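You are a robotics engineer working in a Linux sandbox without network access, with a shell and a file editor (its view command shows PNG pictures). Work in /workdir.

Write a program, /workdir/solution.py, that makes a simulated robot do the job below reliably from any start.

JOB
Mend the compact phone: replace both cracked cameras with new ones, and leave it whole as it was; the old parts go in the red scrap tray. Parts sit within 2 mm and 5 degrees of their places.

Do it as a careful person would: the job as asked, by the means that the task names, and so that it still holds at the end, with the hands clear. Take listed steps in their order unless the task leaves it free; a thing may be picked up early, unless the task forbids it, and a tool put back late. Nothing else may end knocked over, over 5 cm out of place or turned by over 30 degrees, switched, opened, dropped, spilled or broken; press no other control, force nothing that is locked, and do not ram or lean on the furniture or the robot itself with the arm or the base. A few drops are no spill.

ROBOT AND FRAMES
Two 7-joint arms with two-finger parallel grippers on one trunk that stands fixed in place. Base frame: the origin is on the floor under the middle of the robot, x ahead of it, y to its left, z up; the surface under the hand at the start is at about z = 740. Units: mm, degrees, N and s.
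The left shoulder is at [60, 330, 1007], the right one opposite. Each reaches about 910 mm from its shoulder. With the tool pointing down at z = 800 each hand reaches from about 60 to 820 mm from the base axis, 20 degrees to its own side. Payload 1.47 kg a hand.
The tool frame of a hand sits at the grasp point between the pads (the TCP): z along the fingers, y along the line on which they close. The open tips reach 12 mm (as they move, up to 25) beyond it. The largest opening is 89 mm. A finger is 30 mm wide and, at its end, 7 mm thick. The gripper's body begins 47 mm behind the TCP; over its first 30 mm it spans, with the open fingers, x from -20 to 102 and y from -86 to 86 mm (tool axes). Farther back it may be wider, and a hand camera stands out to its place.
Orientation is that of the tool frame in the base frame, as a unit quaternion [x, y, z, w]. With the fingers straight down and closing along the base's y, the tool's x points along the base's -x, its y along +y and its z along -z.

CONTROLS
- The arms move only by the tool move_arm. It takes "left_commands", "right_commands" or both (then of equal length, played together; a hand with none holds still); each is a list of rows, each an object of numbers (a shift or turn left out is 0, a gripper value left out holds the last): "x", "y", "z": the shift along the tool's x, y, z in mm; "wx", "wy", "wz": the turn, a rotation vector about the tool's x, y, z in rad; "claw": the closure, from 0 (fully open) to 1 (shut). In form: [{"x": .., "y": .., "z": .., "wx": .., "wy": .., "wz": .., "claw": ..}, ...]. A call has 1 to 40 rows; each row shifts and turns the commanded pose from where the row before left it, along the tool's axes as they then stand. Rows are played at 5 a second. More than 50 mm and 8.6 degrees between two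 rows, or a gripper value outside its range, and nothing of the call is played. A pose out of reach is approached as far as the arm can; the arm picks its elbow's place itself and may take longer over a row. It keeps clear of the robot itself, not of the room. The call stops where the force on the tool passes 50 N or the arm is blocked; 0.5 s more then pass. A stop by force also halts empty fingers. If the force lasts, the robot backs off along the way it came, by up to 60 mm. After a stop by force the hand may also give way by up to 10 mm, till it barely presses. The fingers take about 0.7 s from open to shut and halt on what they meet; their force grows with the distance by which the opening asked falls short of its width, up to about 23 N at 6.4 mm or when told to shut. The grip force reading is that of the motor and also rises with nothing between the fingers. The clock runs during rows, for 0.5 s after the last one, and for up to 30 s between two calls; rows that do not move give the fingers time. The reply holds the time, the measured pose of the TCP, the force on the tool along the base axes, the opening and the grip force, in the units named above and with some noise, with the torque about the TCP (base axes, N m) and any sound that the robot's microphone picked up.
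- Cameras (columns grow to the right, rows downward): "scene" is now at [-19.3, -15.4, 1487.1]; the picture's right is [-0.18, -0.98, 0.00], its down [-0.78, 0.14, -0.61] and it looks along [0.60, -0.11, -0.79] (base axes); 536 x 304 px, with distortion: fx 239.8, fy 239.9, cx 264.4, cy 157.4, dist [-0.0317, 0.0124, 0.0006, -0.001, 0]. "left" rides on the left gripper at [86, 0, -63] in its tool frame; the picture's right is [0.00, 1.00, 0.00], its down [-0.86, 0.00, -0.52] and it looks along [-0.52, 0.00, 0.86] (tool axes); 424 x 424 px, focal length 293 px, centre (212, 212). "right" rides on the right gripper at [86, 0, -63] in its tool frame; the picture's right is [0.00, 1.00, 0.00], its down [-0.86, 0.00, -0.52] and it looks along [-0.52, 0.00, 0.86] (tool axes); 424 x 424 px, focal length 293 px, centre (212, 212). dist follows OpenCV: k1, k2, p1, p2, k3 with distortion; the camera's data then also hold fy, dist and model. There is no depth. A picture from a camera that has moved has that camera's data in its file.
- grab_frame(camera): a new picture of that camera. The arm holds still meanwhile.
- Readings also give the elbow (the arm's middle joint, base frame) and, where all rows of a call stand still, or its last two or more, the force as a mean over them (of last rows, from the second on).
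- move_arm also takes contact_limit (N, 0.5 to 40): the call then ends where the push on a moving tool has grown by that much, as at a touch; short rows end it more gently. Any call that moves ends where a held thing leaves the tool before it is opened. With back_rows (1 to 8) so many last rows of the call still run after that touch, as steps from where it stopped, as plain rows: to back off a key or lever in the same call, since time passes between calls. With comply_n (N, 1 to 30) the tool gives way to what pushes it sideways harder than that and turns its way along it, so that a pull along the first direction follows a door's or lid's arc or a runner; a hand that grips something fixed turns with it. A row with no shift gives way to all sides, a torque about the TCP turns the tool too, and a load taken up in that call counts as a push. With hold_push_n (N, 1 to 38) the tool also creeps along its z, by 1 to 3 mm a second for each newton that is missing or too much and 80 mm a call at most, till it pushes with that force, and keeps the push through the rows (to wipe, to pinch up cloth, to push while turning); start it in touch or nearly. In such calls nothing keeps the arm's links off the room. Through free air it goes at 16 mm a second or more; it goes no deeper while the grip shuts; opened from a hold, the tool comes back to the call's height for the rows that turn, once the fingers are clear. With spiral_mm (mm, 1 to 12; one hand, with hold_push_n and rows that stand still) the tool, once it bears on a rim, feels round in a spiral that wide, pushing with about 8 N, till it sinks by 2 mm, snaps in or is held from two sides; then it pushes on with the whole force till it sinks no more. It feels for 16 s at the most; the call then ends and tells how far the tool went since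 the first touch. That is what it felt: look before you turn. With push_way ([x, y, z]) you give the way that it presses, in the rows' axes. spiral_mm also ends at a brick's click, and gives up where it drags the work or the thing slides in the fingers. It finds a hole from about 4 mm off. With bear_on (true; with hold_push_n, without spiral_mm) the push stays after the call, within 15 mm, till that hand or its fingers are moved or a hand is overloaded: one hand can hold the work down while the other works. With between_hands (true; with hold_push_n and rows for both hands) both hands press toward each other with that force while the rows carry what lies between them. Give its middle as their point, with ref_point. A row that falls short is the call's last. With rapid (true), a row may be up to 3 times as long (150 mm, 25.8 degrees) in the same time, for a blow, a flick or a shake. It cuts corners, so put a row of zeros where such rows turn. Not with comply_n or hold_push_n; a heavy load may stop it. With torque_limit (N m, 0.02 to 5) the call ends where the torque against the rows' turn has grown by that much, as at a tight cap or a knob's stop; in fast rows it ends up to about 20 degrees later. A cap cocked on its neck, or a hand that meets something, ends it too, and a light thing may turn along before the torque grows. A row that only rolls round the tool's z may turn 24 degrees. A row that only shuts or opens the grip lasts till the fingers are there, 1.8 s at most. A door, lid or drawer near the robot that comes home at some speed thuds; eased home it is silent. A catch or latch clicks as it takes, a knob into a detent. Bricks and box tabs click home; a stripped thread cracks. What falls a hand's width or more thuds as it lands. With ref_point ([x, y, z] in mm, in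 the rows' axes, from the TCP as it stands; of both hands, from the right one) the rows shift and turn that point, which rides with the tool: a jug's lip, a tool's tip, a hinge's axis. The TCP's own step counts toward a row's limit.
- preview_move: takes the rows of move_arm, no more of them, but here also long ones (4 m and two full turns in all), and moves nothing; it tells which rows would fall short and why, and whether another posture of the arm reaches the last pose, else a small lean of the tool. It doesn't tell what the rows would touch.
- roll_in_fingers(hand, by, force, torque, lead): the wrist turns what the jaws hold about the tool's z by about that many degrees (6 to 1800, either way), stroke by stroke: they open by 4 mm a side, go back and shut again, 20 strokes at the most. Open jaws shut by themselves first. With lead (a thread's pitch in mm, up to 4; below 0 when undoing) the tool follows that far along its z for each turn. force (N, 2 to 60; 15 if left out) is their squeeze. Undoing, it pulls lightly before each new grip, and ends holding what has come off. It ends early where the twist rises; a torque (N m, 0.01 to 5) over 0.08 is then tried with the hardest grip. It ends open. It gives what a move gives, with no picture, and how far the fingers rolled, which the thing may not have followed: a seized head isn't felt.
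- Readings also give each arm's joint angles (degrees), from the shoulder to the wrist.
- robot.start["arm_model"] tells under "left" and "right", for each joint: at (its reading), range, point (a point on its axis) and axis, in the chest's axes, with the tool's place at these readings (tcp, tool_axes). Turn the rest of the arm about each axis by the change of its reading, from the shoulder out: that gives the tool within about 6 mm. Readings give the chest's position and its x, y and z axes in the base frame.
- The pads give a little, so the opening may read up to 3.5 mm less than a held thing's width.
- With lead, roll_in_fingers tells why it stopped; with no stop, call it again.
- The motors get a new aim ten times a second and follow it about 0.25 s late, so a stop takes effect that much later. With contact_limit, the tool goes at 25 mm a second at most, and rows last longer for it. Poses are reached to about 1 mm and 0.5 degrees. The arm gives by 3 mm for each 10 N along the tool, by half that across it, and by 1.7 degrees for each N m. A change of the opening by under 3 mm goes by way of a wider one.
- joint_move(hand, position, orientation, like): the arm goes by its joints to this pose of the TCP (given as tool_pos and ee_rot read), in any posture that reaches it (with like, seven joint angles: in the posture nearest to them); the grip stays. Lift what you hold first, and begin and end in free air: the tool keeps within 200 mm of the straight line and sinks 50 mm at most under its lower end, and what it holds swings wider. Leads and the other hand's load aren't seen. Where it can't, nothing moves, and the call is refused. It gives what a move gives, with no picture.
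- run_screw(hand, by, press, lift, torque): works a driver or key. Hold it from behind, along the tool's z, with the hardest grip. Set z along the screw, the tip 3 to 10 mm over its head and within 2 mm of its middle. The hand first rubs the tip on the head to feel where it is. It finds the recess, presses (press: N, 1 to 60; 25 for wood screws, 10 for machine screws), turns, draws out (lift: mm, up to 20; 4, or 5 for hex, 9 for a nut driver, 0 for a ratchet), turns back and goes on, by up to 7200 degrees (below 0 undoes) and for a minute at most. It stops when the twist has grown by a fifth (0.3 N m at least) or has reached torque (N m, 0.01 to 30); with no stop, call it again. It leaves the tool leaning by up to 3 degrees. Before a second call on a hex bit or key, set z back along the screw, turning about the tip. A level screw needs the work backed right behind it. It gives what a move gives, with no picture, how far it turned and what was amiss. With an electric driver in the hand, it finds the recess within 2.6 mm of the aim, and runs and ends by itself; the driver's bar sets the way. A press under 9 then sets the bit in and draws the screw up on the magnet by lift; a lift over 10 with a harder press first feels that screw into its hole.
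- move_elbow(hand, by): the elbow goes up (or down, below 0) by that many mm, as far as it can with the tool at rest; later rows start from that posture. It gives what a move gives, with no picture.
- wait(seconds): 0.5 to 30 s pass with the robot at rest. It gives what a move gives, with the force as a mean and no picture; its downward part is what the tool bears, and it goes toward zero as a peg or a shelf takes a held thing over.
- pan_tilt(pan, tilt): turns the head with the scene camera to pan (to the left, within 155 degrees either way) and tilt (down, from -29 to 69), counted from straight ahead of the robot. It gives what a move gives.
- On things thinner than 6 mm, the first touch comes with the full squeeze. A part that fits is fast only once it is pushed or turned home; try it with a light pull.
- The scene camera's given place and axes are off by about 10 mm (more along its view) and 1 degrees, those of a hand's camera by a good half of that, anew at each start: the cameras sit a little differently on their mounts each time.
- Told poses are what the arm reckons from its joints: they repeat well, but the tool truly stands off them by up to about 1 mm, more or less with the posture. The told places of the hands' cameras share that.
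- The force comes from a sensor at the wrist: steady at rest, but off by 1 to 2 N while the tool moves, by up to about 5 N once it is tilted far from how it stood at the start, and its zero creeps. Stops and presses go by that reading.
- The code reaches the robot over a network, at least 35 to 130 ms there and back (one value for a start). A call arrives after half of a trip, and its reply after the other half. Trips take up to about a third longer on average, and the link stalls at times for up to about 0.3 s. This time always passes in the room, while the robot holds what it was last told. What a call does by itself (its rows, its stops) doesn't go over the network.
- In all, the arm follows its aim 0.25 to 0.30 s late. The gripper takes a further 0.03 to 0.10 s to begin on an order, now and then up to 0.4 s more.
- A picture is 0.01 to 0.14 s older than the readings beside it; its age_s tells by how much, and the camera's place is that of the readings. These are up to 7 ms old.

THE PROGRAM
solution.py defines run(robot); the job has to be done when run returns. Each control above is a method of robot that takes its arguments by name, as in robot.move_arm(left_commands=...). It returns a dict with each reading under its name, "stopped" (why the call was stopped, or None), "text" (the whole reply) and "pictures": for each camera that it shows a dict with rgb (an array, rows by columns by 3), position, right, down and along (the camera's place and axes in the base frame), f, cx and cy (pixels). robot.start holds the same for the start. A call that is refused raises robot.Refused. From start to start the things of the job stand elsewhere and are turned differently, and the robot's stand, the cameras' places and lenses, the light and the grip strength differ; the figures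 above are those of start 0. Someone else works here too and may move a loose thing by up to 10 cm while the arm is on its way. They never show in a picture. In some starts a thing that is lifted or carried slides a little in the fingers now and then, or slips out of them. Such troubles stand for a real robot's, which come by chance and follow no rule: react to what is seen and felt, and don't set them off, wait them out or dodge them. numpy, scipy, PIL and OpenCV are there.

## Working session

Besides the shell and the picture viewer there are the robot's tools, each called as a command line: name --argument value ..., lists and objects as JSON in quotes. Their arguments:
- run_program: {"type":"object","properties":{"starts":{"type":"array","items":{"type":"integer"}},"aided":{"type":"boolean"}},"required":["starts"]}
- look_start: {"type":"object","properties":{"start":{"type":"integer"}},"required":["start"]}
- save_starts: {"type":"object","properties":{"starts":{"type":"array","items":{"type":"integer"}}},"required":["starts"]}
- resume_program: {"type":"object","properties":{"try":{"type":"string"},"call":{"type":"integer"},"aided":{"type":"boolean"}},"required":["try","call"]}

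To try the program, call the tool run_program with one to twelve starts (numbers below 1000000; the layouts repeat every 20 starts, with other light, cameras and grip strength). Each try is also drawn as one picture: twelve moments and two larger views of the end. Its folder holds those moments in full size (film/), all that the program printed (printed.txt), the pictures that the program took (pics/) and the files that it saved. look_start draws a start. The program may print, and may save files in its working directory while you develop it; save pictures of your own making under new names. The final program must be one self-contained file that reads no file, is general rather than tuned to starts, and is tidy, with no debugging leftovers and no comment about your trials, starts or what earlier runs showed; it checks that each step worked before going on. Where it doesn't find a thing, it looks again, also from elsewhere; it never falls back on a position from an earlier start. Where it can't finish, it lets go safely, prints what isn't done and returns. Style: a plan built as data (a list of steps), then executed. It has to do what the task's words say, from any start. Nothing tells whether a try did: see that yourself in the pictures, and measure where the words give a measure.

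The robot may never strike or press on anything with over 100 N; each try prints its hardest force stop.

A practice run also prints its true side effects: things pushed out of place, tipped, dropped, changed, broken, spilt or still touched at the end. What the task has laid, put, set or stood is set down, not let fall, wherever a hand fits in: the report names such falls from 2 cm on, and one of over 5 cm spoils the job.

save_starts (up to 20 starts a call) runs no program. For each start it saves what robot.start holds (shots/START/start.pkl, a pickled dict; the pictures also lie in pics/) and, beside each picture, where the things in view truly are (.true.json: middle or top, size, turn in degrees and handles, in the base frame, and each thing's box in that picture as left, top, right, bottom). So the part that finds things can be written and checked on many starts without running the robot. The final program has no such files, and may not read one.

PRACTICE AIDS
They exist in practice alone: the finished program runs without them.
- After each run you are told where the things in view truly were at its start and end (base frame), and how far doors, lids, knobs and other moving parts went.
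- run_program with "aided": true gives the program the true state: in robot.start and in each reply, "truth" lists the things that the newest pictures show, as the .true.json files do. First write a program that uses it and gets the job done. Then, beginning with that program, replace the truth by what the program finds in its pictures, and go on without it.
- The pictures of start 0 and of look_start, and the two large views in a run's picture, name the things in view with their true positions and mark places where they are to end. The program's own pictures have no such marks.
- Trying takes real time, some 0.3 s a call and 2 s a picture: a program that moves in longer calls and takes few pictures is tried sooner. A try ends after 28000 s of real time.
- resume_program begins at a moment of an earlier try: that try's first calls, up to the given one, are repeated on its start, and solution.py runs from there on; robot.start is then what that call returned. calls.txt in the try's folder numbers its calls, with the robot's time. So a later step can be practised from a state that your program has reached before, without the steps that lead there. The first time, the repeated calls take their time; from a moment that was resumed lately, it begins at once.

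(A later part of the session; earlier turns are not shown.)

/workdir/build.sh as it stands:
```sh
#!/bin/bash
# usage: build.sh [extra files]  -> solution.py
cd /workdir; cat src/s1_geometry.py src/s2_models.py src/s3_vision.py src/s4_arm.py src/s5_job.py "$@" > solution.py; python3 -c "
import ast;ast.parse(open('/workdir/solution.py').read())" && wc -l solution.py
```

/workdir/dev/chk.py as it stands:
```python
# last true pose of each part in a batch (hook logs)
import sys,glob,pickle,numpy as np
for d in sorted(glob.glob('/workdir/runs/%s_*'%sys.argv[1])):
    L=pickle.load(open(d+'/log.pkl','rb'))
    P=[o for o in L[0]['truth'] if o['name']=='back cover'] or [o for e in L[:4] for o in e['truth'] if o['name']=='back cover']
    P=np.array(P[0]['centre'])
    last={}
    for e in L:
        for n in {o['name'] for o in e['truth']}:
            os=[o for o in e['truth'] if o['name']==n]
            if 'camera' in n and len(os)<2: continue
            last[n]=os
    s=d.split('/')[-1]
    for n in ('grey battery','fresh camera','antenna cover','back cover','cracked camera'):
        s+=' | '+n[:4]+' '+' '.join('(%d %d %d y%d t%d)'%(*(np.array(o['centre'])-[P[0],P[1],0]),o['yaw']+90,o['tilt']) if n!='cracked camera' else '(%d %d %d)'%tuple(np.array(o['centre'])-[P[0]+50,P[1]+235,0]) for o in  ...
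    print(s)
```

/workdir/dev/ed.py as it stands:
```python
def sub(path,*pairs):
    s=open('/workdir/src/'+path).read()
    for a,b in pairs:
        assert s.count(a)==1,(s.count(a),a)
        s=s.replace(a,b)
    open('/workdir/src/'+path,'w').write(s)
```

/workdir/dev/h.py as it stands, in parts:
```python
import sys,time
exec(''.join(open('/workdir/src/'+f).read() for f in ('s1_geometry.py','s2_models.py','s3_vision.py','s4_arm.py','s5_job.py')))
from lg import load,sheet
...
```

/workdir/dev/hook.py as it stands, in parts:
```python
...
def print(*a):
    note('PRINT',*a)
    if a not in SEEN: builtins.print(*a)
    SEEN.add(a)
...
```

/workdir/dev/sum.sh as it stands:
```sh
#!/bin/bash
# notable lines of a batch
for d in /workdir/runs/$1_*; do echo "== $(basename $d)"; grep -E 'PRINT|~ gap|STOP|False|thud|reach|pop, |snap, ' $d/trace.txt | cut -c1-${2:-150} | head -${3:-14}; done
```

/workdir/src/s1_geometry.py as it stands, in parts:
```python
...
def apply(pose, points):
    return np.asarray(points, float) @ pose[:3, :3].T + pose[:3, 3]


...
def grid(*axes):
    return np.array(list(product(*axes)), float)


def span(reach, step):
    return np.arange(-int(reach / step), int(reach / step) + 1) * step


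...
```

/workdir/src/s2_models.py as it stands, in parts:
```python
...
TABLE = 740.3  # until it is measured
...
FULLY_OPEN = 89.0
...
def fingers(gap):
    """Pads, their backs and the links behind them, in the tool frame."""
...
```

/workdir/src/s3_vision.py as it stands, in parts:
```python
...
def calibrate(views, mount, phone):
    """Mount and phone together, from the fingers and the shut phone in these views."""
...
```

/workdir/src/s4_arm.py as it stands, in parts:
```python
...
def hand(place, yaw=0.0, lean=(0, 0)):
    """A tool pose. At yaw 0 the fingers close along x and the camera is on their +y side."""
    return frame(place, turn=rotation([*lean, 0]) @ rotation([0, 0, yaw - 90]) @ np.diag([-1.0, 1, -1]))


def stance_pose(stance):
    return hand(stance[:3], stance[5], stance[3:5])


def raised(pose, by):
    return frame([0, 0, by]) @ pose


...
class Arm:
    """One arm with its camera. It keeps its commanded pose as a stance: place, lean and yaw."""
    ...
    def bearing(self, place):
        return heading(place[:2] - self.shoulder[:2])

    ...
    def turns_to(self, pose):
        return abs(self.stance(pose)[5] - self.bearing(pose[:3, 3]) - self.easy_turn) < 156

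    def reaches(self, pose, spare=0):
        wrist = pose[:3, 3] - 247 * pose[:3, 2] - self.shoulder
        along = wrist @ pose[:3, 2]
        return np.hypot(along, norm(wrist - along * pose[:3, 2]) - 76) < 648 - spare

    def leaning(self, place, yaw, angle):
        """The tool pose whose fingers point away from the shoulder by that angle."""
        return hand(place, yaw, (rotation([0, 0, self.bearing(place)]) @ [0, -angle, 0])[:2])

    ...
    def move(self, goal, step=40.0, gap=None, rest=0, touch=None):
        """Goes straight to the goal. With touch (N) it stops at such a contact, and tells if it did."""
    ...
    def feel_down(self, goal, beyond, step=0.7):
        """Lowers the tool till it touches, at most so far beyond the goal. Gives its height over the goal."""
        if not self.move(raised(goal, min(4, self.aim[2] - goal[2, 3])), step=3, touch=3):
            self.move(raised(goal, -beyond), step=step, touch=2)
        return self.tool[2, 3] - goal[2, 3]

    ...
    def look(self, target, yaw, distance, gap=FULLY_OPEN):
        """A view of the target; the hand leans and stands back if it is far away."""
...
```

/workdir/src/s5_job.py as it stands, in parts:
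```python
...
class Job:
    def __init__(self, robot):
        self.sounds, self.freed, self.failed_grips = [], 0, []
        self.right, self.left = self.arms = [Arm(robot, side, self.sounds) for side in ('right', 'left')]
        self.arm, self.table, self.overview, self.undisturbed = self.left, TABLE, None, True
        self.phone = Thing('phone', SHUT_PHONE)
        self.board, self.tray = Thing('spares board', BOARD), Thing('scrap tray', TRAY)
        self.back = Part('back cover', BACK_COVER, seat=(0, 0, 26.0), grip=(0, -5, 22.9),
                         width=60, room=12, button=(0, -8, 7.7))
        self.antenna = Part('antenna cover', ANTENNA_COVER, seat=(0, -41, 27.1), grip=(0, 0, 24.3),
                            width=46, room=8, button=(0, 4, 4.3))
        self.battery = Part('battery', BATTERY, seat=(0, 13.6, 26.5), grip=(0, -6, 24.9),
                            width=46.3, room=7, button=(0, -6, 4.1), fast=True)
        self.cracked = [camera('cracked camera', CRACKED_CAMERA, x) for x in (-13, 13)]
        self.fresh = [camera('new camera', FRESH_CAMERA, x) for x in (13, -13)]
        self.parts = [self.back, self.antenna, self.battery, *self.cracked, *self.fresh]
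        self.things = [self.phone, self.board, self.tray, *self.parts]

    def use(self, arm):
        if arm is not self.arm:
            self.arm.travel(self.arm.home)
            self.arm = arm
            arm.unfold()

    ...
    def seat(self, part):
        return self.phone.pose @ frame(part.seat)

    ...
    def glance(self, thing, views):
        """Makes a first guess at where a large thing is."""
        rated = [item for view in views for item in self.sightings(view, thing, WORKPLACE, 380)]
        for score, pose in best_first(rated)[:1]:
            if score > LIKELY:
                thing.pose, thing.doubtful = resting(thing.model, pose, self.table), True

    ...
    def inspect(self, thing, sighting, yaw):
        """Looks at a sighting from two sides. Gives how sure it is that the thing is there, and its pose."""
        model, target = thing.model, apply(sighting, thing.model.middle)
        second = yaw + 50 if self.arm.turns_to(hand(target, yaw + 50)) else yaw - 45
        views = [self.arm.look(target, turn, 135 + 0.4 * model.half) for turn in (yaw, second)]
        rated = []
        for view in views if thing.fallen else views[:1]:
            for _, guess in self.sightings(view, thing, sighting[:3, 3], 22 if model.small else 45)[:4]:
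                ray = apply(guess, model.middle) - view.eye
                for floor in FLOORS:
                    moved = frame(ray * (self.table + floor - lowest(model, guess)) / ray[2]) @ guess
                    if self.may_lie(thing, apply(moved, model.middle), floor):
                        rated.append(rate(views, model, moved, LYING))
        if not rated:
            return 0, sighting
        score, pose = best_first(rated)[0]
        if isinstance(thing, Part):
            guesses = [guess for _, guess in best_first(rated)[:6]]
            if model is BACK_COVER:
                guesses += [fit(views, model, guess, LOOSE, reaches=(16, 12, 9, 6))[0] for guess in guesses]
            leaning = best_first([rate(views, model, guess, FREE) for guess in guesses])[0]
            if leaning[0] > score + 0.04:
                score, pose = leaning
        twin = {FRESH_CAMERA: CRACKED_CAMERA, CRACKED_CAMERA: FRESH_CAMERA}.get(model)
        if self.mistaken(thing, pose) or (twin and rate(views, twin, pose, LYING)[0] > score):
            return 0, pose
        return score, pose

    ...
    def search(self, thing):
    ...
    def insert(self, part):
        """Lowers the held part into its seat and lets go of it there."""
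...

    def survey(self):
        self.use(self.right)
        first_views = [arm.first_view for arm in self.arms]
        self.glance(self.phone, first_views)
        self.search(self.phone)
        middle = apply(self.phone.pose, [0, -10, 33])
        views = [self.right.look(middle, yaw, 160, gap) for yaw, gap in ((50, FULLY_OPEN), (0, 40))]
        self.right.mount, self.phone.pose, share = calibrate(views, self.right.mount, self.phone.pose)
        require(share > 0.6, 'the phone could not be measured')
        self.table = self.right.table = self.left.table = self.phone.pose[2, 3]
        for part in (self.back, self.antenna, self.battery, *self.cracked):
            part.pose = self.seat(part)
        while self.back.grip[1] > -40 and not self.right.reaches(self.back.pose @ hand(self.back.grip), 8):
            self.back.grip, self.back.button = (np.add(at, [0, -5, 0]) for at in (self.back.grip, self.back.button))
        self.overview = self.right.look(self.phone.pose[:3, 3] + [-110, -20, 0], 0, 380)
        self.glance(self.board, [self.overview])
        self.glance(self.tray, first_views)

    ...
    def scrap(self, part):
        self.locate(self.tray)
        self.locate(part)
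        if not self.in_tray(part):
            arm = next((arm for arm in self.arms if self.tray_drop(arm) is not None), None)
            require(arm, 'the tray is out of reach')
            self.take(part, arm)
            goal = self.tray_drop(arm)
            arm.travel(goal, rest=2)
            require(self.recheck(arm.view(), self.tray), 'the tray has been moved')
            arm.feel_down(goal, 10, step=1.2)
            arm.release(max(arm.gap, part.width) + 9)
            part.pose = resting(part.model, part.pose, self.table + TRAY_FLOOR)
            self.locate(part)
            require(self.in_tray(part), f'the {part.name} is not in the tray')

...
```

```bash
cd /workdir; python3 dev/chk.py 042; for s in 240 242; do echo == $s; grep -nE -B14 -A24 'fingers missed' runs/042_start$s/trace.txt | cut -c1-170; done
```

```text
042_start240 | grey (0 8 769 y0 t0) | fres (13 -47 771 y0 t0) (-13 -47 771 y0 t0) | ante (0 -41 770 y0 t0) | back (0 0 771 y0 t0) | crac (-26 -21 748) (-26 13 748)
042_start241 | grey (0 8 769 y0 t0) | fres (-13 -47 771 y0 t0) (13 -47 771 y0 t0) | ante (0 -41 770 y0 t0) | back (0 0 771 y0 t0) | crac (-27 -21 748) (-26 15 748)
042_start242 | grey (0 8 769 y0 t0) | fres (-13 -47 771 y0 t0) (13 -47 771 y0 t0) | ante (0 -41 770 y0 t0) | back (0 0 771 y0 t0) | crac (-26 -21 748) (-26 15 748)
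042_start243 | grey (0 8 769 y0 t0) | fres (-13 -47 771 y-1 t0) (13 -47 771 y0 t0) | ante (0 -41 770 y0 t0) | back (0 0 771 y0 t0) | crac (-30 30 748) (-30 -8 748)
042_start244 | grey (0 8 769 y0 t0) | fres (-13 -47 771 y0 t0) (13 -47 771 y1 t0) | ante (0 -41 770 y0 t0) | back (0 0 771 y0 t0) | crac (-26 -21 748) (-25 16 748)
042_start245 | grey (0 8 769 y0 t0) | fres (-13 -47 771 y0 t0) (13 -47 771 y0 t0) | ante (0 -41 770 y0 t0) | back (0 0 771 y0 t0) | crac (-25 -21 748) (-23 16 748)
042_start246 | grey (0 8 769 y0 t0) | fres (-13 -47 771 y0 t0) (13 -47 771 y0 t0) | ante (0 -41 770 y0 t0) | back (0 0 771 y0 t0) | crac (-23 -23 748) (-24 13 748)
042_start247 | grey (0 8 769 y0 t0) | fres (-13 -47 771 y0 t0) (13 -47 771 y0 t0) | ante (0 -41 770 y0 t0) | back (0 0 771 y0 t0) | crac (-25 -21 748) (-26 14 748)
042_start248 | grey (0 8 769 y0 t0) | fres (13 -47 771 y0 t0) (-13 -47 771 y0 t0) | ante (0 -41 770 y0 t0) | back (0 0 771 y0 t0) | crac (-29 -21 748) (-27 19 748)
042_start249 | grey (0 8 769 y0 t0) | fres (-13 -47 771 y0 t0) (13 -47 771 y0 t0) | ante (0 -41 770 y0 t0) | back (0 0 771 y0 t0) | crac (-28 -19 748) (-28 19 748)
042_start250 | grey (0 8 769 y0 t0) | fres (-13 -47 771 y0 t0) (13 -47 771 y0 t0) | ante (0 -41 770 y0 t0) | back (0 0 771 y0 t0) | crac (-28 -20 748) (-29 30 748)
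042_start251 | grey (0 8 769 y0 t0) | fres (-13 -47 771 y0 t0) (13 -47 771 y0 t0) | ante (0 -41 770 y0 t0) | back (0 0 771 y0 t0) | crac (-26 -21 748) (-26 15 748)
== 240
134-  280     * antenna cover (580.0, -91.0, 771.0) -90.0 0
135-  280  recheck -> antenna cover v49 True 0.80 T(580.4 -91.2 768.2 y0.0 t0.0) seat [ 0.3 -0.2  0.7] y-0.0 mis 0.38
136-  280  press antenna cover
137-  286   ~ heard: snap F [-0.2, -0.1, 0.1] z 797.1
138-  290  recheck -> antenna cover v50 True 0.85 T(580.3 -90.3 768.3 y-0.0 t0.0) seat [0.2 0.6 0.8] y-0.1 mis 0.69
139-  290 fit_in back cover
140-  292  recheck -> back cover v51 True 0.96 T(478.3 -49.3 740.1 y0.1 t0.0)
141-  292  grasp back cover
142-  292   push_free -> 
143-  297   recheck -> back cover v53 True 0.92 T(478.3 -49.5 740.1 y0.1 t0.0)
144-  303   feel_down -> 2.41 xy [0.1 0.3] F [-0.2, 0.0, 0.1] gap 74.9
145-  307   feel_down -> 5.21 xy [0.3 0.5] F [-0.2, -0.1, 1.5] gap 62.7
146-  309   set_gap -> 0.0 F [-2.3, 1.0, 8.4]
147-  311   set_gap -> 4.9 F [-0.8, 0.0, 1.7]
148:  311 PRINT fit the back cover: the fingers missed the back cover
149-  313 fit_in back cover
150-  314     * back cover (497.0, -113.0, 745.0) -90.0 0
151-  317  sightings -> back cover v54 [[0.29 T(496.5 -96.8 740.2 y0.2 t0.0)] [0.23 T(496.4 -87.5 740.2 y-179.8 t0.0)]]
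152-  317  inspect -> back cover at [478.3 -49.5 740.1]: [0.21 T(496.4 -96.7 740.4 y0.2 t0.0)]
153-  317  confirm -> back cover False -1.00 T(478.3 -49.5 740.1 y0.1 t0.0)
154-  322  recheck -> back cover v56 False 0.01 T(478.3 -49.5 740.1 y0.1 t0.0)
155-  322  search back cover
156-  323   sightings -> back cover v57 [[0.70 T(497.0 -112.3 740.5 y0.1 t0.1)] [0.70 T(497.0 -112.3 740.5 y0.1 t0.1)]]
157-  331   sightings -> back cover v58 [[0.48 T(496.7 -113.4 740.3 y-179.8 t0.0)] [0.47 T(496.8 -111.4 741.9 y0.2 t0.1)]]
158-  331   inspect -> back cover at [ 497.  -112.3  740.5]: [0.84 T(496.7 -113.2 740.3 y0.2 t0.0)]
159-  331   confirm -> back cover True -1.00 T(496.7 -113.2 740.3 y0.2 t0.0)
160-  331  grasp back cover
161-  331   push_free -> 
162-  340   recheck -> back cover v61 True 0.89 T(496.7 -113.2 740.2 y0.2 t0.0)
163-  346   feel_down -> -0.17 xy [ 0.3 -0.3] F [-0.4, -0.2, -0.2] gap 71.8
164-  348   set_gap -> 60.0 F [-0.4, 0.0, 0.0]
165-  351  insert back cover
166-  355      * back cover (580.0, -51.0, 778.0) -90.0 0
167-  355   measure_held -> [0.86] 0.86 held [-0.01, -0.08, -0.13] rot [0.1 0.1 0.1] phone T(580.1 -49.9 740.6 y0.1 t0.2)
168-  359   feel_down -> 1.03 xy [0.1 0.4] F [-0.3, 0.0, 0.6] gap 60.0
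169-  360   set_gap -> 71.8 F [-0.3, -0.2, -0.1]
170-  363     * back cover (580.0, -50.0, 772.0) -90.0 0
171-  363  recheck -> back cover v63 True 0.94 T(579.9 -49.8 767.7 y0.1 t0.0) seat [-0.1  0.2  1.2] y0.0 mis 0.29
172-  363  press back cover
== 242
116-  228   set_gap -> 18.7 F [0.8, 0.1, 0.7]
117-  230     * fresh camera (667.0, -97.0, 772.0) -90.0 0
118-  230  recheck -> new camera v43 True 0.77 T(667.1 -103.9 766.3 y-0.4 t0.0) seat [ 0.3 -0.5  0.5] y-0.3 mis 0.68
119-  230  press new camera
120-  238   ~ heard: snap F [0.3, 0.0, 0.0] z 799.5
121-  241     * fresh camera (667.0, -97.0, 771.0) -90.0 0
122-  241  recheck -> new camera v44 True 0.77 T(666.7 -102.8 766.2 y-0.1 t0.0) seat [-0.1  0.5  0.4] y0.0 mis 0.55
123-  241 fit_in antenna cover
124-  243  recheck -> antenna cover v45 True 0.95 T(582.0 48.0 739.8 y0.0 t0.0)
125-  243  grasp antenna cover
126-  248   recheck -> antenna cover v47 True 0.93 T(582.4 47.6 739.9 y-0.0 t0.0)
127-  253   feel_down -> -0.65 xy [-0.  -0.4] F [0.6, 0.6, 0.5] gap 60.8
128-  254   set_gap -> 0.0 F [0.1, 0.1, 1.0]
129-  256   set_gap -> 5.8 F [1.2, -0.1, 1.5]
130:  256 PRINT fit the antenna cover: the fingers missed the antenna cover
131-  257 fit_in antenna cover
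132-  258     * antenna cover (630.0, 125.0, 742.0) -141.0 0
133-  261  sightings -> antenna cover v48 [[0.02 T(580.9 25.7 744.7 y-0.3 t0.0)] [0.01 T(570.7 81.8 755.3 y15.8 t36.0)]]
134-  261  inspect -> antenna cover at [582.4  47.6 739.9]: [0.01 T(580.7 24.2 743.1 y0.0 t0.0)]
135-  261  confirm -> antenna cover False -1.00 T(582.4 47.6 739.9 y-0.0 t0.0)
136-  265  recheck -> antenna cover v50 False 0.00 T(582.4 47.6 739.9 y-0.0 t0.0)
137-  265  search antenna cover
138-  267   sightings -> antenna cover v51 [[0.99 T(630.4 124.2 739.6 y-50.8 t0.0)] [0.99 T(630.4 124.2 739.6 y-50.8 t0.0)]]
139-  279   sightings -> antenna cover v52 [[0.99 T(630.2 124.3 739.7 y-50.8 t0.0)] [0.99 T(630.2 124.3 739.7 y-50.8 t0.0)]]
140-  279   inspect -> antenna cover at [630.4 124.2 739.6]: [0.91 T(630.2 124.7 740.3 y-50.8 t0.0)]
141-  279   confirm -> antenna cover True -1.00 T(630.2 124.7 740.3 y-50.8 t0.0)
142-  279  grasp antenna cover
143-  287   recheck -> antenna cover v55 True 0.92 T(630.1 124.3 740.2 y-50.8 t0.0)
144-  293   feel_down -> 0.04 xy [-0.1  0.3] F [0.5, 0.6, 0.3] gap 60.8
145-  295   set_gap -> 46.1 F [0.4, 0.4, 0.3]
146-  297  lay_down [right right]
147-  304   feel_down -> 0.42 xy [0.3 0.3] F [0.5, 0.7, 1.0] gap 46.1
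148-  306   set_gap -> 58.3 F [0.2, 0.8, 0.3]
149-  308     * antenna cover (602.0, 104.0, 742.0) -90.0 0
150-  308  recheck -> antenna cover v56 True 0.96 T(602.2 103.6 739.8 y-0.1 t0.0)
151-  308  grasp antenna cover
152-  315   recheck -> antenna cover v58 True 0.92 T(602.1 103.6 739.8 y-0.2 t0.0)
153-  320   feel_down -> -0.11 xy [-0.1 -0.3] F [0.3, 0.4, 0.2] gap 60.5
154-  322   set_gap -> 46.1 F [0.4, 0.2, 0.4]
```

```bash
cd /workdir; for s in 042_start242 042_start245 042_start246 042_start247 042_start248 042_start249 042_start250 041_start217 041_start216; do echo == $s; awk '/scrap cracked/{f=1} /fit_in/{f=0} f' runs/$s/trace.txt | grep -A4 -E 'recheck -> scrap tray v[0-9]+ True' | grep -E 'feel_down|set_gap|\* red' | cut -c1-120; done
```

```text
== 042_start242
  129  feel_down -> -2.09 xy [0.3 0.4] F [0.4, 0.7, 0.8] gap 8.6
  131  set_gap -> 22.3 F [0.4, 0.5, 0.6]
  148   feel_down -> -0.10 xy [-0.2  0.2] F [0.4, 0.1, 0.2] gap 14.8
  160  feel_down -> -2.78 xy [0.5 0.3] F [0.2, 0.9, 0.8] gap 8.6
  161  set_gap -> 21.6 F [0.4, 0.6, 0.4]
== 042_start245
  125  feel_down -> -2.21 xy [ 0.2 -0.6] F [0.4, 0.4, 0.2] gap 8.7
  126  set_gap -> 22.3 F [0.3, 0.3, -0.1]
  143   feel_down -> -0.53 xy [-0.4 -0.2] F [0.1, -0.1, 0.0] gap 14.7
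  155  feel_down -> -2.22 xy [0.6 0.1] F [0.4, -0.1, 0.4] gap 8.7
  156  set_gap -> 21.6 F [0.4, -0.1, -0.3]
== 042_start246
  126  feel_down -> -2.10 xy [0.1 0.3] F [-0.1, -0.3, 0.0] gap 8.7
  127  set_gap -> 22.3 F [-0.3, -0.4, -0.3]
  146   feel_down -> 0.05 xy [ 0.3 -0.2] F [-0.2, -0.2, -0.3] gap 14.5
  158  feel_down -> -3.83 xy [ 0.8 -0.1] F [-0.1, 0.1, 0.3] gap 8.7
  159  set_gap -> 22.3 F [-0.5, 0.1, 0.2]
== 042_start247
  136  feel_down -> -0.69 xy [-0.4  0.2] F [0.0, 0.5, 0.7] gap 9.0
  138  set_gap -> 22.4 F [-0.3, 0.3, 0.4]
  156   feel_down -> -0.28 xy [0.4 0.2] F [-0.2, 0.3, 0.1] gap 14.7
  168  feel_down -> -1.26 xy [-0.1 -0.3] F [0.3, 0.7, 0.2] gap 9.0
  169  set_gap -> 22.4 F [0.1, 0.5, 0.2]
== 042_start248
  129  feel_down -> -1.96 xy [0.9 0.2] F [0.0, 0.1, 0.0] gap 8.7
  130  set_gap -> 21.6 F [-0.2, 0.1, 0.0]
  149   feel_down -> -0.21 xy [-0.  -0.1] F [-0.2, -0.1, 0.1] gap 14.3
  161  feel_down -> -3.06 xy [0.6 0.2] F [0.2, -0.2, 0.8] gap 8.7
  162  set_gap -> 21.3 F [0.0, -0.8, 0.8]
== 042_start249
  130  feel_down -> -2.77 xy [0.6 0. ] F [0.2, -0.5, 0.5] gap 8.8
  131  set_gap -> 22.4 F [-0.1, -0.3, 0.1]
  148   feel_down -> 0.33 xy [-0.2 -0. ] F [0.0, 0.1, 0.3] gap 15.0
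  161  feel_down -> -3.69 xy [-0.1  0. ] F [0.3, 0.3, 0.7] gap 8.8
  162  set_gap -> 22.4 F [0.5, 0.1, 0.8]
== 042_start250
  131  feel_down -> -3.38 xy [-0.3  0.1] F [-0.3, -0.3, 0.8] gap 8.8
  132  set_gap -> 22.4 F [-0.3, -1.0, 0.9]
  136     * red scrap tray (729.0, 237.0, 750.0) -91.0 0
  149   feel_down -> 0.21 xy [-0.4 -0.1] F [-0.1, -0.1, 0.3] gap 14.8
  198  feel_down -> -2.49 xy [-0.   0.2] F [0.2, 0.2, 0.8] gap 12.8
  199  set_gap -> 22.0 F [0.0, 0.0, 0.4]
== 041_start217
  125  feel_down -> -2.41 xy [0.4 0.7] F [1.5, 0.6, -0.5] gap 8.9
  126  set_gap -> 22.4 F [1.4, 0.3, -1.2]
  144   feel_down -> -0.14 xy [-0.4  0.3] F [0.6, 0.4, 0.3] gap 14.5
  156  feel_down -> -3.50 xy [0.2 0.5] F [1.4, 0.5, -0.8] gap 8.9
  157  set_gap -> 22.4 F [1.7, 0.1, -0.8]
== 041_start216
  124  feel_down -> -1.90 xy [0.1 0.4] F [0.3, 0.1, 0.8] gap 8.7
  126  set_gap -> 21.7 F [0.2, 0.1, 0.2]
  143   feel_down -> -0.49 xy [0.3 0. ] F [0.1, -0.1, 0.0] gap 14.3
  154  feel_down -> -1.96 xy [0.5 0.4] F [0.3, 0.0, 0.8] gap 8.7
  156  set_gap -> 22.3 F [0.3, 0.0, 0.2]
```

```bash
cd /workdir; cat dev/h.py; cat > /tmp/tr.py <<'E'
import sys; sys.path.insert(0,'/workdir')
src=''.join(open('/workdir/src/%s.py'%n).read() for n in ('s1_geometry','s2_models','s3_vision','s4_arm','s5_job'))
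exec(src)
arm=Arm.__new__(Arm); arm.outward,arm.easy_turn=-1,-102; arm.shoulder=np.array([60.,-330,1007])
def pts(gap):
    out=[]
    for s in fingers(gap).solids:
        for t in np.linspace(0,1,40): out.append(s.low*(1-t)+s.high*t)
    return np.vstack(out)
def drop(place,maxa=33,step=4):
    for angle in range(0,maxa,step):
        goal=arm.leaning(place,arm.bearing(place)-90 if angle else 0,angle)
        goal[:3,3]+=[0,0,15*np.sin(np.radians(angle))]-30*goal[:3,2]
        if arm.reaches(goal,5): return goal,angle
    return None,None
for (xs,ys,sep,gap) in [((30,10),(24,12),34,22),((26,13),(20,10),32,20),((25,12.5),(20,10),31,20),((26,13),(20,10),32,19)]:
  print(xs,ys,sep,gap)
  for P in [(580,-50),(630,-50),(680,-150),(680,-50),(680,0),(680,50)]:
    T=np.array([P[0]+50,P[1]+235,740.]); done=[]; s=str(P)
    for k in range(2):
        pl=[p for p in T+grid(span(*xs),span(*ys),[3.7]) if all(norm(p[:2]-o[:2])>sep for o in done)]
        place=min(pl,key=lambda p:norm(p-arm.shoulder)); g,a=drop(place)
        if g is None: s+=' none'; break
        q=apply(raised(g,-3),pts(gap))-T; q=q[q[:,2]<20]
        s+='  %s a%d ext %.1f %.1f'%((place-T)[:2],a,65-np.abs(q[:,0]).max(),60-np.abs(q[:,1]).max())
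        b=np.radians(arm.bearing(place)); done.append(place+a/32*5*np.array([np.cos(b),np.sin(b),0]))
    print('  ',s)
E
python3 /tmp/tr.py
```

```text
import sys,time
exec(''.join(open('/workdir/src/'+f).read() for f in ('s1_geometry.py','s2_models.py','s3_vision.py','s4_arm.py','s5_job.py')))
from lg import load,sheet
np.set_printoptions(suppress=True,precision=1,linewidth=200)
def V(e): return View(e['pic'],e['p'],e['gap'],e['mount'])
def mkjob(e):
    j=Job.__new__(Job); j.table=e['things']['phone0'][2,3]; j.phone=Thing('phone',SHUT_PHONE,e['things']['phone0']); j.parts=[]
    j.arms=[]
    for o in (-1,1):
        a=Arm.__new__(Arm); a.shoulder=np.array([60.0,330*o,1007]); j.arms.append(a)
    return j
(30, 10) (24, 12) 34 22
   (580, -50)  [-30. -24.] a4 ext 8.8 9.0  [-30.  12.] a8 ext 7.6 24.9
   (630, -50)  [-30. -24.] a12 ext 7.4 7.2  [-30.  12.] a16 ext 6.3 25.8
   (680, -150)  [-30. -24.] a8 ext 9.9 7.6  [-30.  12.] a12 ext 8.4 25.3
   (680, -50)  [-30. -24.] a20 ext 6.0 5.8  [-30.  12.] a28 ext 4.0 32.4
   (680, 0)  [-30. -24.] a28 ext 3.9 4.4 none
   (680, 50) none
(26, 13) (20, 10) 32 20
   (580, -50)  [-26. -20.] a4 ext 13.4 13.8  [-26.  20.] a12 ext 11.5 18.1
   (630, -50)  [-26. -20.] a12 ext 12.0 12.0  [-26.  20.] a20 ext 10.1 19.1
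   (680, -150)  [-26. -20.] a8 ext 14.4 12.5  [-26.  20.] a16 ext 12.0 18.5
   (680, -50)  [-26. -20.] a24 ext 9.7 9.9  [-26.  20.] a28 ext 8.6 25.2
   (680, 0)  [-26. -20.] a32 ext 7.8 8.5 none
   (680, 50) none
(25, 12.5) (20, 10) 31 20
   (580, -50)  [-25. -20.] a4 ext 14.4 13.8  [-25.  20.] a12 ext 12.5 18.1
   (630, -50)  [-25. -20.] a12 ext 13.0 12.0  [-25.  20.] a20 ext 11.1 19.1
   (680, -150)  [-25. -20.] a8 ext 15.4 12.5  [-25.  20.] a16 ext 13.0 18.5
   (680, -50)  [-25. -20.] a24 ext 10.7 9.9  [-25.  20.] a28 ext 9.6 25.2
   (680, 0)  [-25. -20.] a32 ext 8.8 8.5 none
   (680, 50) none
(26, 13) (20, 10) 32 19
   (580, -50)  [-26. -20.] a4 ext 13.8 14.1  [-26.  20.] a12 ext 11.8 18.4
   (630, -50)  [-26. -20.] a12 ext 12.3 12.4  [-26.  20.] a20 ext 10.4 19.5
   (680, -150)  [-26. -20.] a8 ext 14.7 12.9  [-26.  20.] a16 ext 12.3 18.9
   (680, -50)  [-26. -20.] a24 ext 10.0 10.3  [-26.  20.] a28 ext 9.0 25.6
   (680, 0)  [-26. -20.] a32 ext 8.1 8.9 none
   (680, 50) none
```

```bash
cd /workdir/dev; python3 - <<'E'
from ed import sub
sub('s5_job.py',
("""            arm.feel_down(goal, 10, step=1.2)
""","""            arm.feel_down(goal, 10, step=1.2)
            arm.move(raised(stance_pose(arm.aim), 1.2))  # so that the opening fingers do not drag the tray
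"""))
E
cd ..; ./build.sh dev/hook.py
```

```text
1419 solution.py
```

run_program --starts '[266,268,269,270,257,256,262,265,252,253,254,255]' --aided true

```text
start 266: the program ran to its end; ended at 348 s after 261 calls; force stops 0; side effects: none; picture: runs/043_start266/film.png
truly, at the start (base frame, mm): fresh camera middle [519.0, -143.0, 755.0], turned -80.0 degrees; fresh camera middle [568.0, -135.0, 755.0], turned -80.0 degrees; back cover middle [680.0, -50.0, 771.0], turned -90.0 degrees; mend scrap top [730.0, 185.0, 744.0], turned -90.0 degrees; spares board middle [544.0, -144.0, 745.0], turned -80.0 degrees; red scrap tray middle [730.0, 185.0, 750.0], turned -90.0 degrees; front cover middle [588.0, 460.0, 749.0], turned -90.0 degrees
truly, at the end (base frame, mm): fresh camera middle [667.0, -97.0, 771.0], turned -90.0 degrees; fresh camera middle [693.0, -97.0, 771.0], turned -90.0 degrees; back cover middle [680.0, -50.0, 771.0], turned -90.0 degrees; mend scrap top [731.0, 185.0, 744.0], turned -90.0 degrees; front cover middle [588.0, 460.0, 749.0], turned -90.0 degrees
The phone is mended.
cpu 18 clock   348  pics 61

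start 268: the program ran to its end; ended at 322 s after 250 calls; force stops 0; side effects: none; picture: runs/043_start268/film.png
truly, at the start (base frame, mm): fresh camera middle [656.0, -227.0, 755.0], turned -119.0 degrees; fresh camera middle [699.0, -251.0, 755.0], turned -119.0 degrees; back cover middle [680.0, -50.0, 771.0], turned -90.0 degrees; mend scrap top [730.0, 185.0, 744.0], turned -90.0 degrees; spares board middle [675.0, -243.0, 745.0], turned -119.0 degrees
truly, at the end (base frame, mm): fresh camera middle [667.0, -97.0, 771.0], turned -90.0 degrees; fresh camera middle [693.0, -97.0, 771.0], turned -90.0 degrees; back cover middle [680.0, -50.0, 771.0], turned -90.0 degrees; mend scrap top [730.0, 185.0, 744.0], turned -90.0 degrees; front cover middle [588.0, 460.0, 749.0], turned -90.0 degrees
The phone is mended.
cpu 18 clock   322  pics 60

start 269: the program ran to its end; ended at 336 s after 260 calls; force stops 0; side effects: none; picture: runs/043_start269/film.png
truly, at the start (base frame, mm): fresh camera middle [518.0, -273.0, 755.0], turned -59.0 degrees; fresh camera middle [561.0, -248.0, 755.0], turned -59.0 degrees; back cover middle [680.0, -50.0, 771.0], turned -90.0 degrees; mend scrap top [730.0, 185.0, 744.0], turned -90.0 degrees; spares board middle [541.0, -265.0, 745.0], turned -59.0 degrees; red scrap tray middle [730.0, 185.0, 750.0], turned -90.0 degrees; front cover middle [588.0, 460.0, 749.0], turned -90.0 degrees; screen window middle [670.0, 428.0, 752.0], turned -90.0 degrees
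truly, at the end (base frame, mm): back cover middle [680.0, -50.0, 771.0], turned -90.0 degrees; mend scrap top [730.0, 185.0, 744.0], turned -90.0 degrees; front cover middle [588.0, 460.0, 749.0], turned -90.0 degrees; spares board middle [541.0, -265.0, 745.0], turned -59.0 degrees
The phone is mended.
cpu 18 clock   336  pics 61

start 270: the program ran to its end; ended at 376 s after 285 calls; force stops 0; side effects: none; picture: runs/043_start270/film.png
truly, at the start (base frame, mm): fresh camera middle [574.0, -154.0, 755.0], turned -67.0 degrees; fresh camera middle [620.0, -134.0, 755.0], turned -67.0 degrees; back cover middle [680.0, 0.0, 771.0], turned -90.0 degrees; mend scrap top [730.0, 235.0, 744.0], turned -90.0 degrees; spares board middle [599.0, -148.0, 745.0], turned -67.0 degrees; red scrap tray middle [730.0, 235.0, 750.0], turned -90.0 degrees
truly, at the end (base frame, mm): antenna cover middle [680.0, -41.0, 770.0], turned -90.0 degrees; back cover middle [680.0, 0.0, 771.0], turned -90.0 degrees; cracked camera middle [702.0, 213.0, 748.0], turned -139.0 degrees; cracked camera middle [702.0, 267.0, 748.0], turned -90.0 degrees; mend scrap top [730.0, 235.0, 744.0], turned -90.0 degrees; front cover middle [588.0, 510.0, 749.0], turned -90.0 degrees
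The phone is mended.
cpu 18 clock   376  pics 64

start 257: the program ran to its end; ended at 344 s after 262 calls; force stops 0; side effects: none; picture: runs/043_start257/film.png
truly, at the start (base frame, mm): fresh camera middle [569.0, -188.0, 755.0], turned -59.0 degrees; fresh camera middle [612.0, -163.0, 755.0], turned -59.0 degrees; back cover middle [680.0, -50.0, 771.0], turned -90.0 degrees; mend scrap top [730.0, 185.0, 744.0], turned -90.0 degrees; spares board middle [593.0, -180.0, 745.0], turned -59.0 degrees
truly, at the end (base frame, mm): fresh camera middle [693.0, -97.0, 771.0], turned -91.0 degrees; fresh camera middle [667.0, -97.0, 771.0], turned -90.0 degrees; back cover middle [680.0, -50.0, 771.0], turned -90.0 degrees; mend scrap top [730.0, 185.0, 744.0], turned -90.0 degrees; front cover middle [588.0, 460.0, 749.0], turned -90.0 degrees
The phone is mended.
cpu 19 clock   344  pics 61

start 256: the program ran to its end; ended at 324 s after 265 calls; force stops 0; side effects: none; picture: runs/043_start256/film.png
truly, at the start (base frame, mm): fresh camera middle [604.0, -234.0, 755.0], turned -73.0 degrees; fresh camera middle [652.0, -219.0, 755.0], turned -73.0 degrees; back cover middle [680.0, -50.0, 771.0], turned -90.0 degrees; mend scrap top [730.0, 185.0, 744.0], turned -90.0 degrees; spares board middle [630.0, -231.0, 745.0], turned -73.0 degrees; red scrap tray middle [730.0, 185.0, 750.0], turned -90.0 degrees
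truly, at the end (base frame, mm): fresh camera middle [667.0, -97.0, 771.0], turned -90.0 degrees; back cover middle [680.0, -50.0, 771.0], turned -90.0 degrees; mend scrap top [730.0, 185.0, 744.0], turned -90.0 degrees; front cover middle [588.0, 460.0, 749.0], turned -90.0 degrees
The phone is mended.
cpu 20 clock   324  pics 61

start 262: the program ran to its end; ended at 316 s after 251 calls; force stops 0; side effects: none; picture: runs/043_start262/film.png
truly, at the start (base frame, mm): fresh camera middle [522.0, -247.0, 755.0], turned -80.0 degrees; fresh camera middle [572.0, -238.0, 755.0], turned -80.0 degrees; back cover middle [680.0, -50.0, 771.0], turned -90.0 degrees; mend scrap top [730.0, 185.0, 744.0], turned -90.0 degrees; spares board middle [548.0, -247.0, 745.0], turned -80.0 degrees; red scrap tray middle [730.0, 185.0, 750.0], turned -90.0 degrees
truly, at the end (base frame, mm): back cover middle [680.0, -50.0, 771.0], turned -90.0 degrees; mend scrap top [730.0, 185.0, 744.0], turned -90.0 degrees; front cover middle [588.0, 460.0, 749.0], turned -90.0 degrees; spares board middle [548.0, -247.0, 745.0], turned -80.0 degrees
The phone is mended.
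cpu 20 clock   316  pics 60

start 265: the program ran to its end; ended at 310 s after 249 calls; force stops 0; side effects: none; picture: runs/043_start265/film.png
truly, at the start (base frame, mm): fresh camera middle [528.0, -224.0, 755.0], turned -100.0 degrees; fresh camera middle [577.0, -233.0, 755.0], turned -100.0 degrees; back cover middle [680.0, -50.0, 771.0], turned -90.0 degrees; mend scrap top [730.0, 185.0, 744.0], turned -90.0 degrees; spares board middle [552.0, -233.0, 745.0], turned -100.0 degrees; red scrap tray middle [730.0, 185.0, 750.0], turned -90.0 degrees
truly, at the end (base frame, mm): back cover middle [680.0, -50.0, 771.0], turned -90.0 degrees; mend scrap top [730.0, 185.0, 744.0], turned -90.0 degrees; front cover middle [588.0, 460.0, 749.0], turned -90.0 degrees; spares board middle [552.0, -233.0, 745.0], turned -100.0 degrees
The phone is mended.
cpu 17 clock   310  pics 60

start 252: the program ran to its end; ended at 329 s after 261 calls; force stops 0; side effects: none; picture: runs/043_start252/film.png
truly, at the start (base frame, mm): fresh camera middle [486.0, -322.0, 755.0], turned -81.0 degrees; fresh camera middle [536.0, -315.0, 755.0], turned -81.0 degrees; back cover middle [580.0, -100.0, 771.0], turned -90.0 degrees; cracked camera middle [567.0, -147.0, 771.0], turned -90.0 degrees; cracked camera middle [593.0, -147.0, 771.0], turned -90.0 degrees; mend scrap top [630.0, 135.0, 744.0], turned -90.0 degrees; spares board middle [512.0, -323.0, 745.0], turned -81.0 degrees; red scrap tray middle [630.0, 135.0, 750.0], turned -90.0 degrees; screen window middle [570.0, 378.0, 752.0], turned -90.0 degrees; call keypad middle [645.0, 368.0, 754.0], turned -90.0 degrees; front cover middle [488.0, 410.0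, 749.0], turned -90.0 degrees; fascia parts board middle [560.0, 410.0, 745.0], turned -90.0 degrees
truly, at the end (base frame, mm): back cover middle [580.0, -100.0, 771.0], turned -90.0 degrees; cracked camera middle [600.0, 116.0, 748.0], turned -89.0 degrees; cracked camera middle [602.0, 151.0, 748.0], turned -121.0 degrees; mend scrap top [630.0, 135.0, 744.0], turned -90.0 degrees; front cover middle [488.0, 410.0, 749.0], turned -90.0 degrees; spares board middle [512.0, -323.0, 745.0], turned -81.0 degrees; number keypad middle [570.0, 446.0, 754.0], turned -90.0 degrees; screen window middle [570.0, 378.0, 752.0], turned -90.0 degrees; fascia parts board middle [560.0, 410.0, 745.0], turned -90.0 degrees; back shell middle [475.0, 615.0, 745.0], turned -90.0 degrees; small screen middle [645.0, 438.0, 753.0], turned -90.0 degrees; call keypad middle [645.0, 368.0, 754.0], turned -90.0 degrees
The phone is mended.
cpu 20 clock   329  pics 61

start 253: the program ran to its end; ended at 316 s after 260 calls; force stops 0; side effects: none; picture: runs/043_start253/film.png
truly, at the start (base frame, mm): fresh camera middle [461.0, -170.0, 755.0], turned -57.0 degrees; fresh camera middle [503.0, -143.0, 755.0], turned -57.0 degrees; back cover middle [580.0, -50.0, 771.0], turned -90.0 degrees; cracked camera middle [567.0, -97.0, 771.0], turned -90.0 degrees; mend scrap top [630.0, 185.0, 744.0], turned -90.0 degrees; spares board middle [485.0, -161.0, 745.0], turned -57.0 degrees; red scrap tray middle [630.0, 185.0, 750.0], turned -90.0 degrees
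truly, at the end (base frame, mm): fresh camera middle [567.0, -97.0, 771.0], turned -90.0 degrees; fresh camera middle [593.0, -97.0, 771.0], turned -90.0 degrees; back cover middle [580.0, -50.0, 771.0], turned -90.0 degrees; cracked camera middle [604.0, 164.0, 748.0], turned -138.0 degrees; mend scrap top [630.0, 185.0, 744.0], turned -90.0 degrees; front cover middle [488.0, 460.0, 749.0], turned -90.0 degrees; screen window middle [570.0, 428.0, 752.0], turned -90.0 degrees; number keypad middle [570.0, 496.0, 754.0], turned -90.0 degrees; fascia parts board middle [560.0, 460.0, 745.0], turned -90.0 degrees; back shell middle [475.0, 665.0, 745.0], turned -90.0 degrees; call keypad middle [645.0, 418.0, 754.0], turned -90.0 degrees; spares board middle [485.0, -161.0, 745.0], turned -57.0 degrees; small screen middle [645.0, 488.0, 753.0], turned -90.0 degrees
The phone is mended.
cpu 19 clock   316  pics 61

start 254: the program ran to its end; ended at 316 s after 258 calls; force stops 0; side effects: none; picture: runs/043_start254/film.png
truly, at the start (base frame, mm): fresh camera middle [611.0, -339.0, 755.0], turned -83.0 degrees; fresh camera middle [660.0, -332.0, 755.0], turned -83.0 degrees; back cover middle [580.0, -150.0, 771.0], turned -90.0 degrees; mend scrap top [630.0, 85.0, 744.0], turned -90.0 degrees; spares board middle [636.0, -340.0, 745.0], turned -83.0 degrees; red scrap tray middle [630.0, 85.0, 750.0], turned -90.0 degrees
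truly, at the end (base frame, mm): fresh camera middle [593.0, -197.0, 771.0], turned -90.0 degrees; back cover middle [580.0, -150.0, 771.0], turned -90.0 degrees; mend scrap top [630.0, 85.0, 744.0], turned -90.0 degrees; front cover middle [488.0, 360.0, 749.0], turned -90.0 degrees; back shell middle [475.0, 565.0, 745.0], turned -90.0 degrees; number keypad middle [570.0, 396.0, 754.0], turned -90.0 degrees; fascia parts board middle [560.0, 360.0, 745.0], turned -90.0 degrees; screen window middle [570.0, 328.0, 752.0], turned -90.0 degrees; small screen middle [645.0, 388.0, 753.0], turned -90.0 degrees; spares board middle [636.0, -340.0, 745.0], turned -83.0 degrees; call keypad middle [645.0, 318.0, 754.0], turned -90.0 degrees
The phone is mended.
cpu 24 clock   316  pics 63

start 255: the program ran to its end; ended at 315 s after 255 calls; force stops 0; side effects: none; picture: runs/043_start255/film.png
truly, at the start (base frame, mm): fresh camera middle [623.0, -372.0, 755.0], turned -106.0 degrees; fresh camera middle [671.0, -385.0, 755.0], turned -106.0 degrees; back cover middle [630.0, -150.0, 771.0], turned -90.0 degrees; mend scrap top [680.0, 85.0, 744.0], turned -90.0 degrees; red scrap tray middle [680.0, 85.0, 750.0], turned -90.0 degrees; front cover middle [538.0, 360.0, 749.0], turned -90.0 degrees; screen window middle [620.0, 328.0, 752.0], turned -90.0 degrees; fascia parts board middle [610.0, 360.0, 745.0], turned -90.0 degrees; call keypad middle [695.0, 318.0, 754.0], turned -90.0 degrees; number keypad middle [620.0, 396.0, 754.0], turned -90.0 degrees; spares board middle [646.0, -383.0, 745.0], turned -106.0 degrees
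truly, at the end (base frame, mm): back cover middle [630.0, -150.0, 771.0], turned -90.0 degrees; mend scrap top [680.0, 85.0, 744.0], turned -90.0 degrees; front cover middle [538.0, 360.0, 749.0], turned -90.0 degrees; back shell middle [525.0, 565.0, 745.0], turned -90.0 degrees; number keypad middle [620.0, 396.0, 754.0], turned -90.0 degrees; fascia parts board middle [610.0, 360.0, 745.0], turned -90.0 degrees; screen window middle [620.0, 328.0, 752.0], turned -90.0 degrees; spares board middle [646.0, -383.0, 745.0], turned -106.0 degrees
The phone is mended.
cpu 19 clock   315  pics 63
```

```bash
cd /workdir; python3 dev/chk.py 043 | cut -c1-190; dev/sum.sh 043 170 8 | grep -v 'is mended'; grep -hE 'recheck -> .* True' runs/04[123]_*/trace.txt | awk '{n=$4" "$5; for(i=1;i<=NF;i++) if($i=="True"){s=$(i+1)}; if(!(n in m)||s<m[n]) m[n]=s} END{for(k in m) print k,m[k]}'; grep -hE 'measure_held' runs/04[123]_*/trace.txt | grep -oE '\[[0-9., ]+\] [0-9.]+ held' | tr -d '[],' | awk '{if(NF==3){b=(b==""||$1<b)?$1:b} else {l=(l==""||$1<l)?$1:l; p=(p==""||$2<p)?$2:p}} END{print "back",b,"landmark",l,"part",p}'
```

```text
043_start252 | grey (0 8 769 y0 t0) | fres (-13 -47 771 y0 t0) (13 -47 771 y0 t0) | ante (0 -41 770 y0 t0) | back (0 0 771 y0 t0) | crac (-30 -19 748) (-28 16 748)
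043_start253 | grey (0 8 769 y0 t0) | fres (-13 -47 771 y0 t0) (13 -47 771 y0 t0) | ante (0 -41 770 y0 t0) | back (0 0 771 y0 t0) | crac (-26 -21 748) (-27 16 748)
043_start254 | grey (0 8 769 y0 t0) | fres (-13 -47 771 y0 t0) (13 -47 771 y0 t0) | ante (0 -41 770 y0 t0) | back (0 0 771 y0 t0) | crac (-30 -18 748) (-30 17 748)
043_start255 | grey (0 8 769 y0 t0) | fres (-13 -47 771 y0 t0) (13 -47 771 y-1 t0) | ante (0 -41 770 y0 t0) | back (0 0 771 y0 t0) | crac (38 12 748) (-26 15 748)
043_start256 | grey (0 8 769 y0 t0) | fres (13 -47 771 y0 t0) (-13 -47 771 y0 t0) | ante (0 -41 770 y0 t0) | back (0 0 771 y0 t0) | crac (-27 -22 748) (-27 14 748)
043_start257 | grey (0 8 769 y0 t0) | fres (13 -47 771 y-1 t0) (-13 -47 771 y0 t0) | ante (0 -41 770 y0 t0) | back (0 0 771 y0 t0) | crac (-27 -22 748) (-27 15 748)
043_start262 | grey (0 8 769 y0 t0) | fres (-13 -47 771 y0 t0) (13 -47 771 y0 t0) | ante (0 -41 770 y0 t0) | back (0 0 771 y0 t0) | crac (-27 -22 748) (-26 14 748)
043_start265 | grey (0 8 769 y0 t0) | fres (-13 -47 771 y0 t0) (13 -47 771 y-1 t0) | ante (0 -41 770 y0 t0) | back (0 0 771 y0 t0) | crac (-27 -22 748) (-27 14 748)
043_start266 | grey (0 8 769 y0 t0) | fres (-13 -47 771 y0 t0) (13 -47 771 y0 t0) | ante (0 -41 770 y0 t0) | back (0 0 771 y0 t0) | crac (-26 -22 748) (-27 15 748)
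043_start268 | grey (0 8 769 y0 t0) | fres (-13 -47 771 y0 t0) (13 -47 771 y0 t0) | ante (0 -41 770 y0 t0) | back (0 0 771 y0 t0) | crac (-27 -22 748) (-26 14 748)
043_start269 | grey (0 8 769 y0 t0) | fres (-13 -47 771 y0 t0) (13 -47 771 y0 t0) | ante (0 -41 770 y0 t0) | back (0 0 771 y0 t0) | crac (-27 -23 748) (-27 15 748)
043_start270 | grey (0 8 769 y0 t0) | fres (-13 -47 771 y0 t0) (13 -47 771 y0 t0) | ante (0 -41 770 y0 t0) | back (0 0 771 y0 t0) | crac (-28 -22 748) (-28 32 748)
== 043_start252
  155  ~ gap 8.9 -> 8.5 at [598.  145.6 809.9]
== 043_start253
  209   ~ gap 13.3 -> 12.9 at [ 463.5 -174.6  806.2]
== 043_start254
  257  recheck -> back cover v50 False 0.00 T(478.0 -150.5 739.1 y-0.3 t0.0)
== 043_start255
  299  recheck -> cracked camera v57 False 0.10 T(650.2 60.8 743.7 y1.0 t0.0)
== 043_start256
== 043_start257
== 043_start262
== 043_start265
== 043_start266
== 043_start268
== 043_start269
  121  ~ gap 8.8 -> 8.4 at [692.4 155.1 808.9]
  186   ~ gap 13.2 -> 12.7 at [ 693.3 -103.9  804.8]
  223   ~ gap 13.2 -> 12.7 at [ 666.1 -102.8  804.9]
== 043_start270
antenna cover 0.76
back cover 0.81
cracked camera 0.64
scrap tray 0.66
new camera 0.63
back 0.79 landmark 0.73 part 0.56
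```

```bash
cd /workdir; rm -rf bak/src5; cp -r src bak/src5; cd dev; python3 - <<'E'
from ed import sub
sub('s4_arm.py',
('''    def reaches(self, pose, spare=0):''','''    def aside(self, target, yaw):
        """A second yaw from which to look at the target."""
        return yaw + 50 if self.turns_to(hand(target, yaw + 50)) else yaw - 45

    def reaches(self, pose, spare=0):'''))
sub('s5_job.py',
('''        second = yaw + 50 if self.arm.turns_to(hand(target, yaw + 50)) else yaw - 45
        views = [self.arm.look(target, turn, 135 + 0.4 * model.half) for turn in (yaw, second)]
''','''        views = [self.arm.look(target, turn, 135 + 0.4 * model.half) for turn in (yaw, self.arm.aside(target, yaw))]
'''),
('''        self.arm, self.table, self.overview, self.undisturbed = self.left, TABLE, None, True
''','''        self.arm, self.fitter = self.left, self.right  # the arm at work, and the one that fits the parts
        self.table, self.overview, self.undisturbed = TABLE, None, True
'''),
('''    def survey(self):
        self.use(self.right)
        first_views = [arm.first_view for arm in self.arms]
        self.glance(self.phone, first_views)
        self.search(self.phone)
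        middle = apply(self.phone.pose, [0, -10, 33])
        views = [self.right.look(middle, yaw, 160, gap) for yaw, gap in ((50, FULLY_OPEN), (0, 40))]
        self.right.mount, self.phone.pose, share = calibrate(views, self.right.mount, self.phone.pose)
''','''    def serves(self, arm):
        """Whether the arm reaches the parts in the phone."""
        return all(arm.reaches(self.seat(part) @ hand(part.grip), 3) for part in (self.antenna, *self.cracked))

    def find_phone(self):
        self.use(self.right)
        self.glance(self.phone, [arm.first_view for arm in self.arms])
        self.search(self.phone)
        if not self.serves(self.right) and self.serves(self.left):
            self.use(self.left)
            self.search(self.phone)
        self.fitter = self.arm

    def survey(self):
        arm, middle = self.fitter, apply(self.phone.pose, [0, -10, 33])
        views = [arm.look(middle, yaw, 160, gap) for yaw, gap in ((arm.aside(middle, 0), FULLY_OPEN), (0, 40))]
        arm.mount, self.phone.pose, share = calibrate(views, arm.mount, self.phone.pose)
'''))
E
grep -n 'self.right\|self.left' ../src/s5_job.py
```

```text
127:        self.right, self.left = self.arms = [Arm(robot, side, self.sounds) for side in ('right', 'left')]
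128:        self.arm, self.fitter = self.left, self.right  # the arm at work, and the one that fits the parts
444:            self.use(arm if self.grip_for(part, arm) else self.left if arm is self.right else self.right)
459:            if part in self.fresh and arm is self.right and tilt(part.pose) > 45 and abs(yaw) < 15:
546:        self.use(self.right)
549:        if not self.serves(self.right) and self.serves(self.left):
550:            self.use(self.left)
559:        self.table = self.right.table = self.left.table = self.phone.pose[2, 3]
562:        while self.back.grip[1] > -40 and not self.right.reaches(self.back.pose @ hand(self.back.grip), 8):
564:        self.overview = self.right.look(self.phone.pose[:3, 3] + [-110, -20, 0], 0, 380)
569:        self.use(self.right)
573:            self.lay_down([self.right])
597:        self.use(self.right)
602:            self.take(part, self.right)
```

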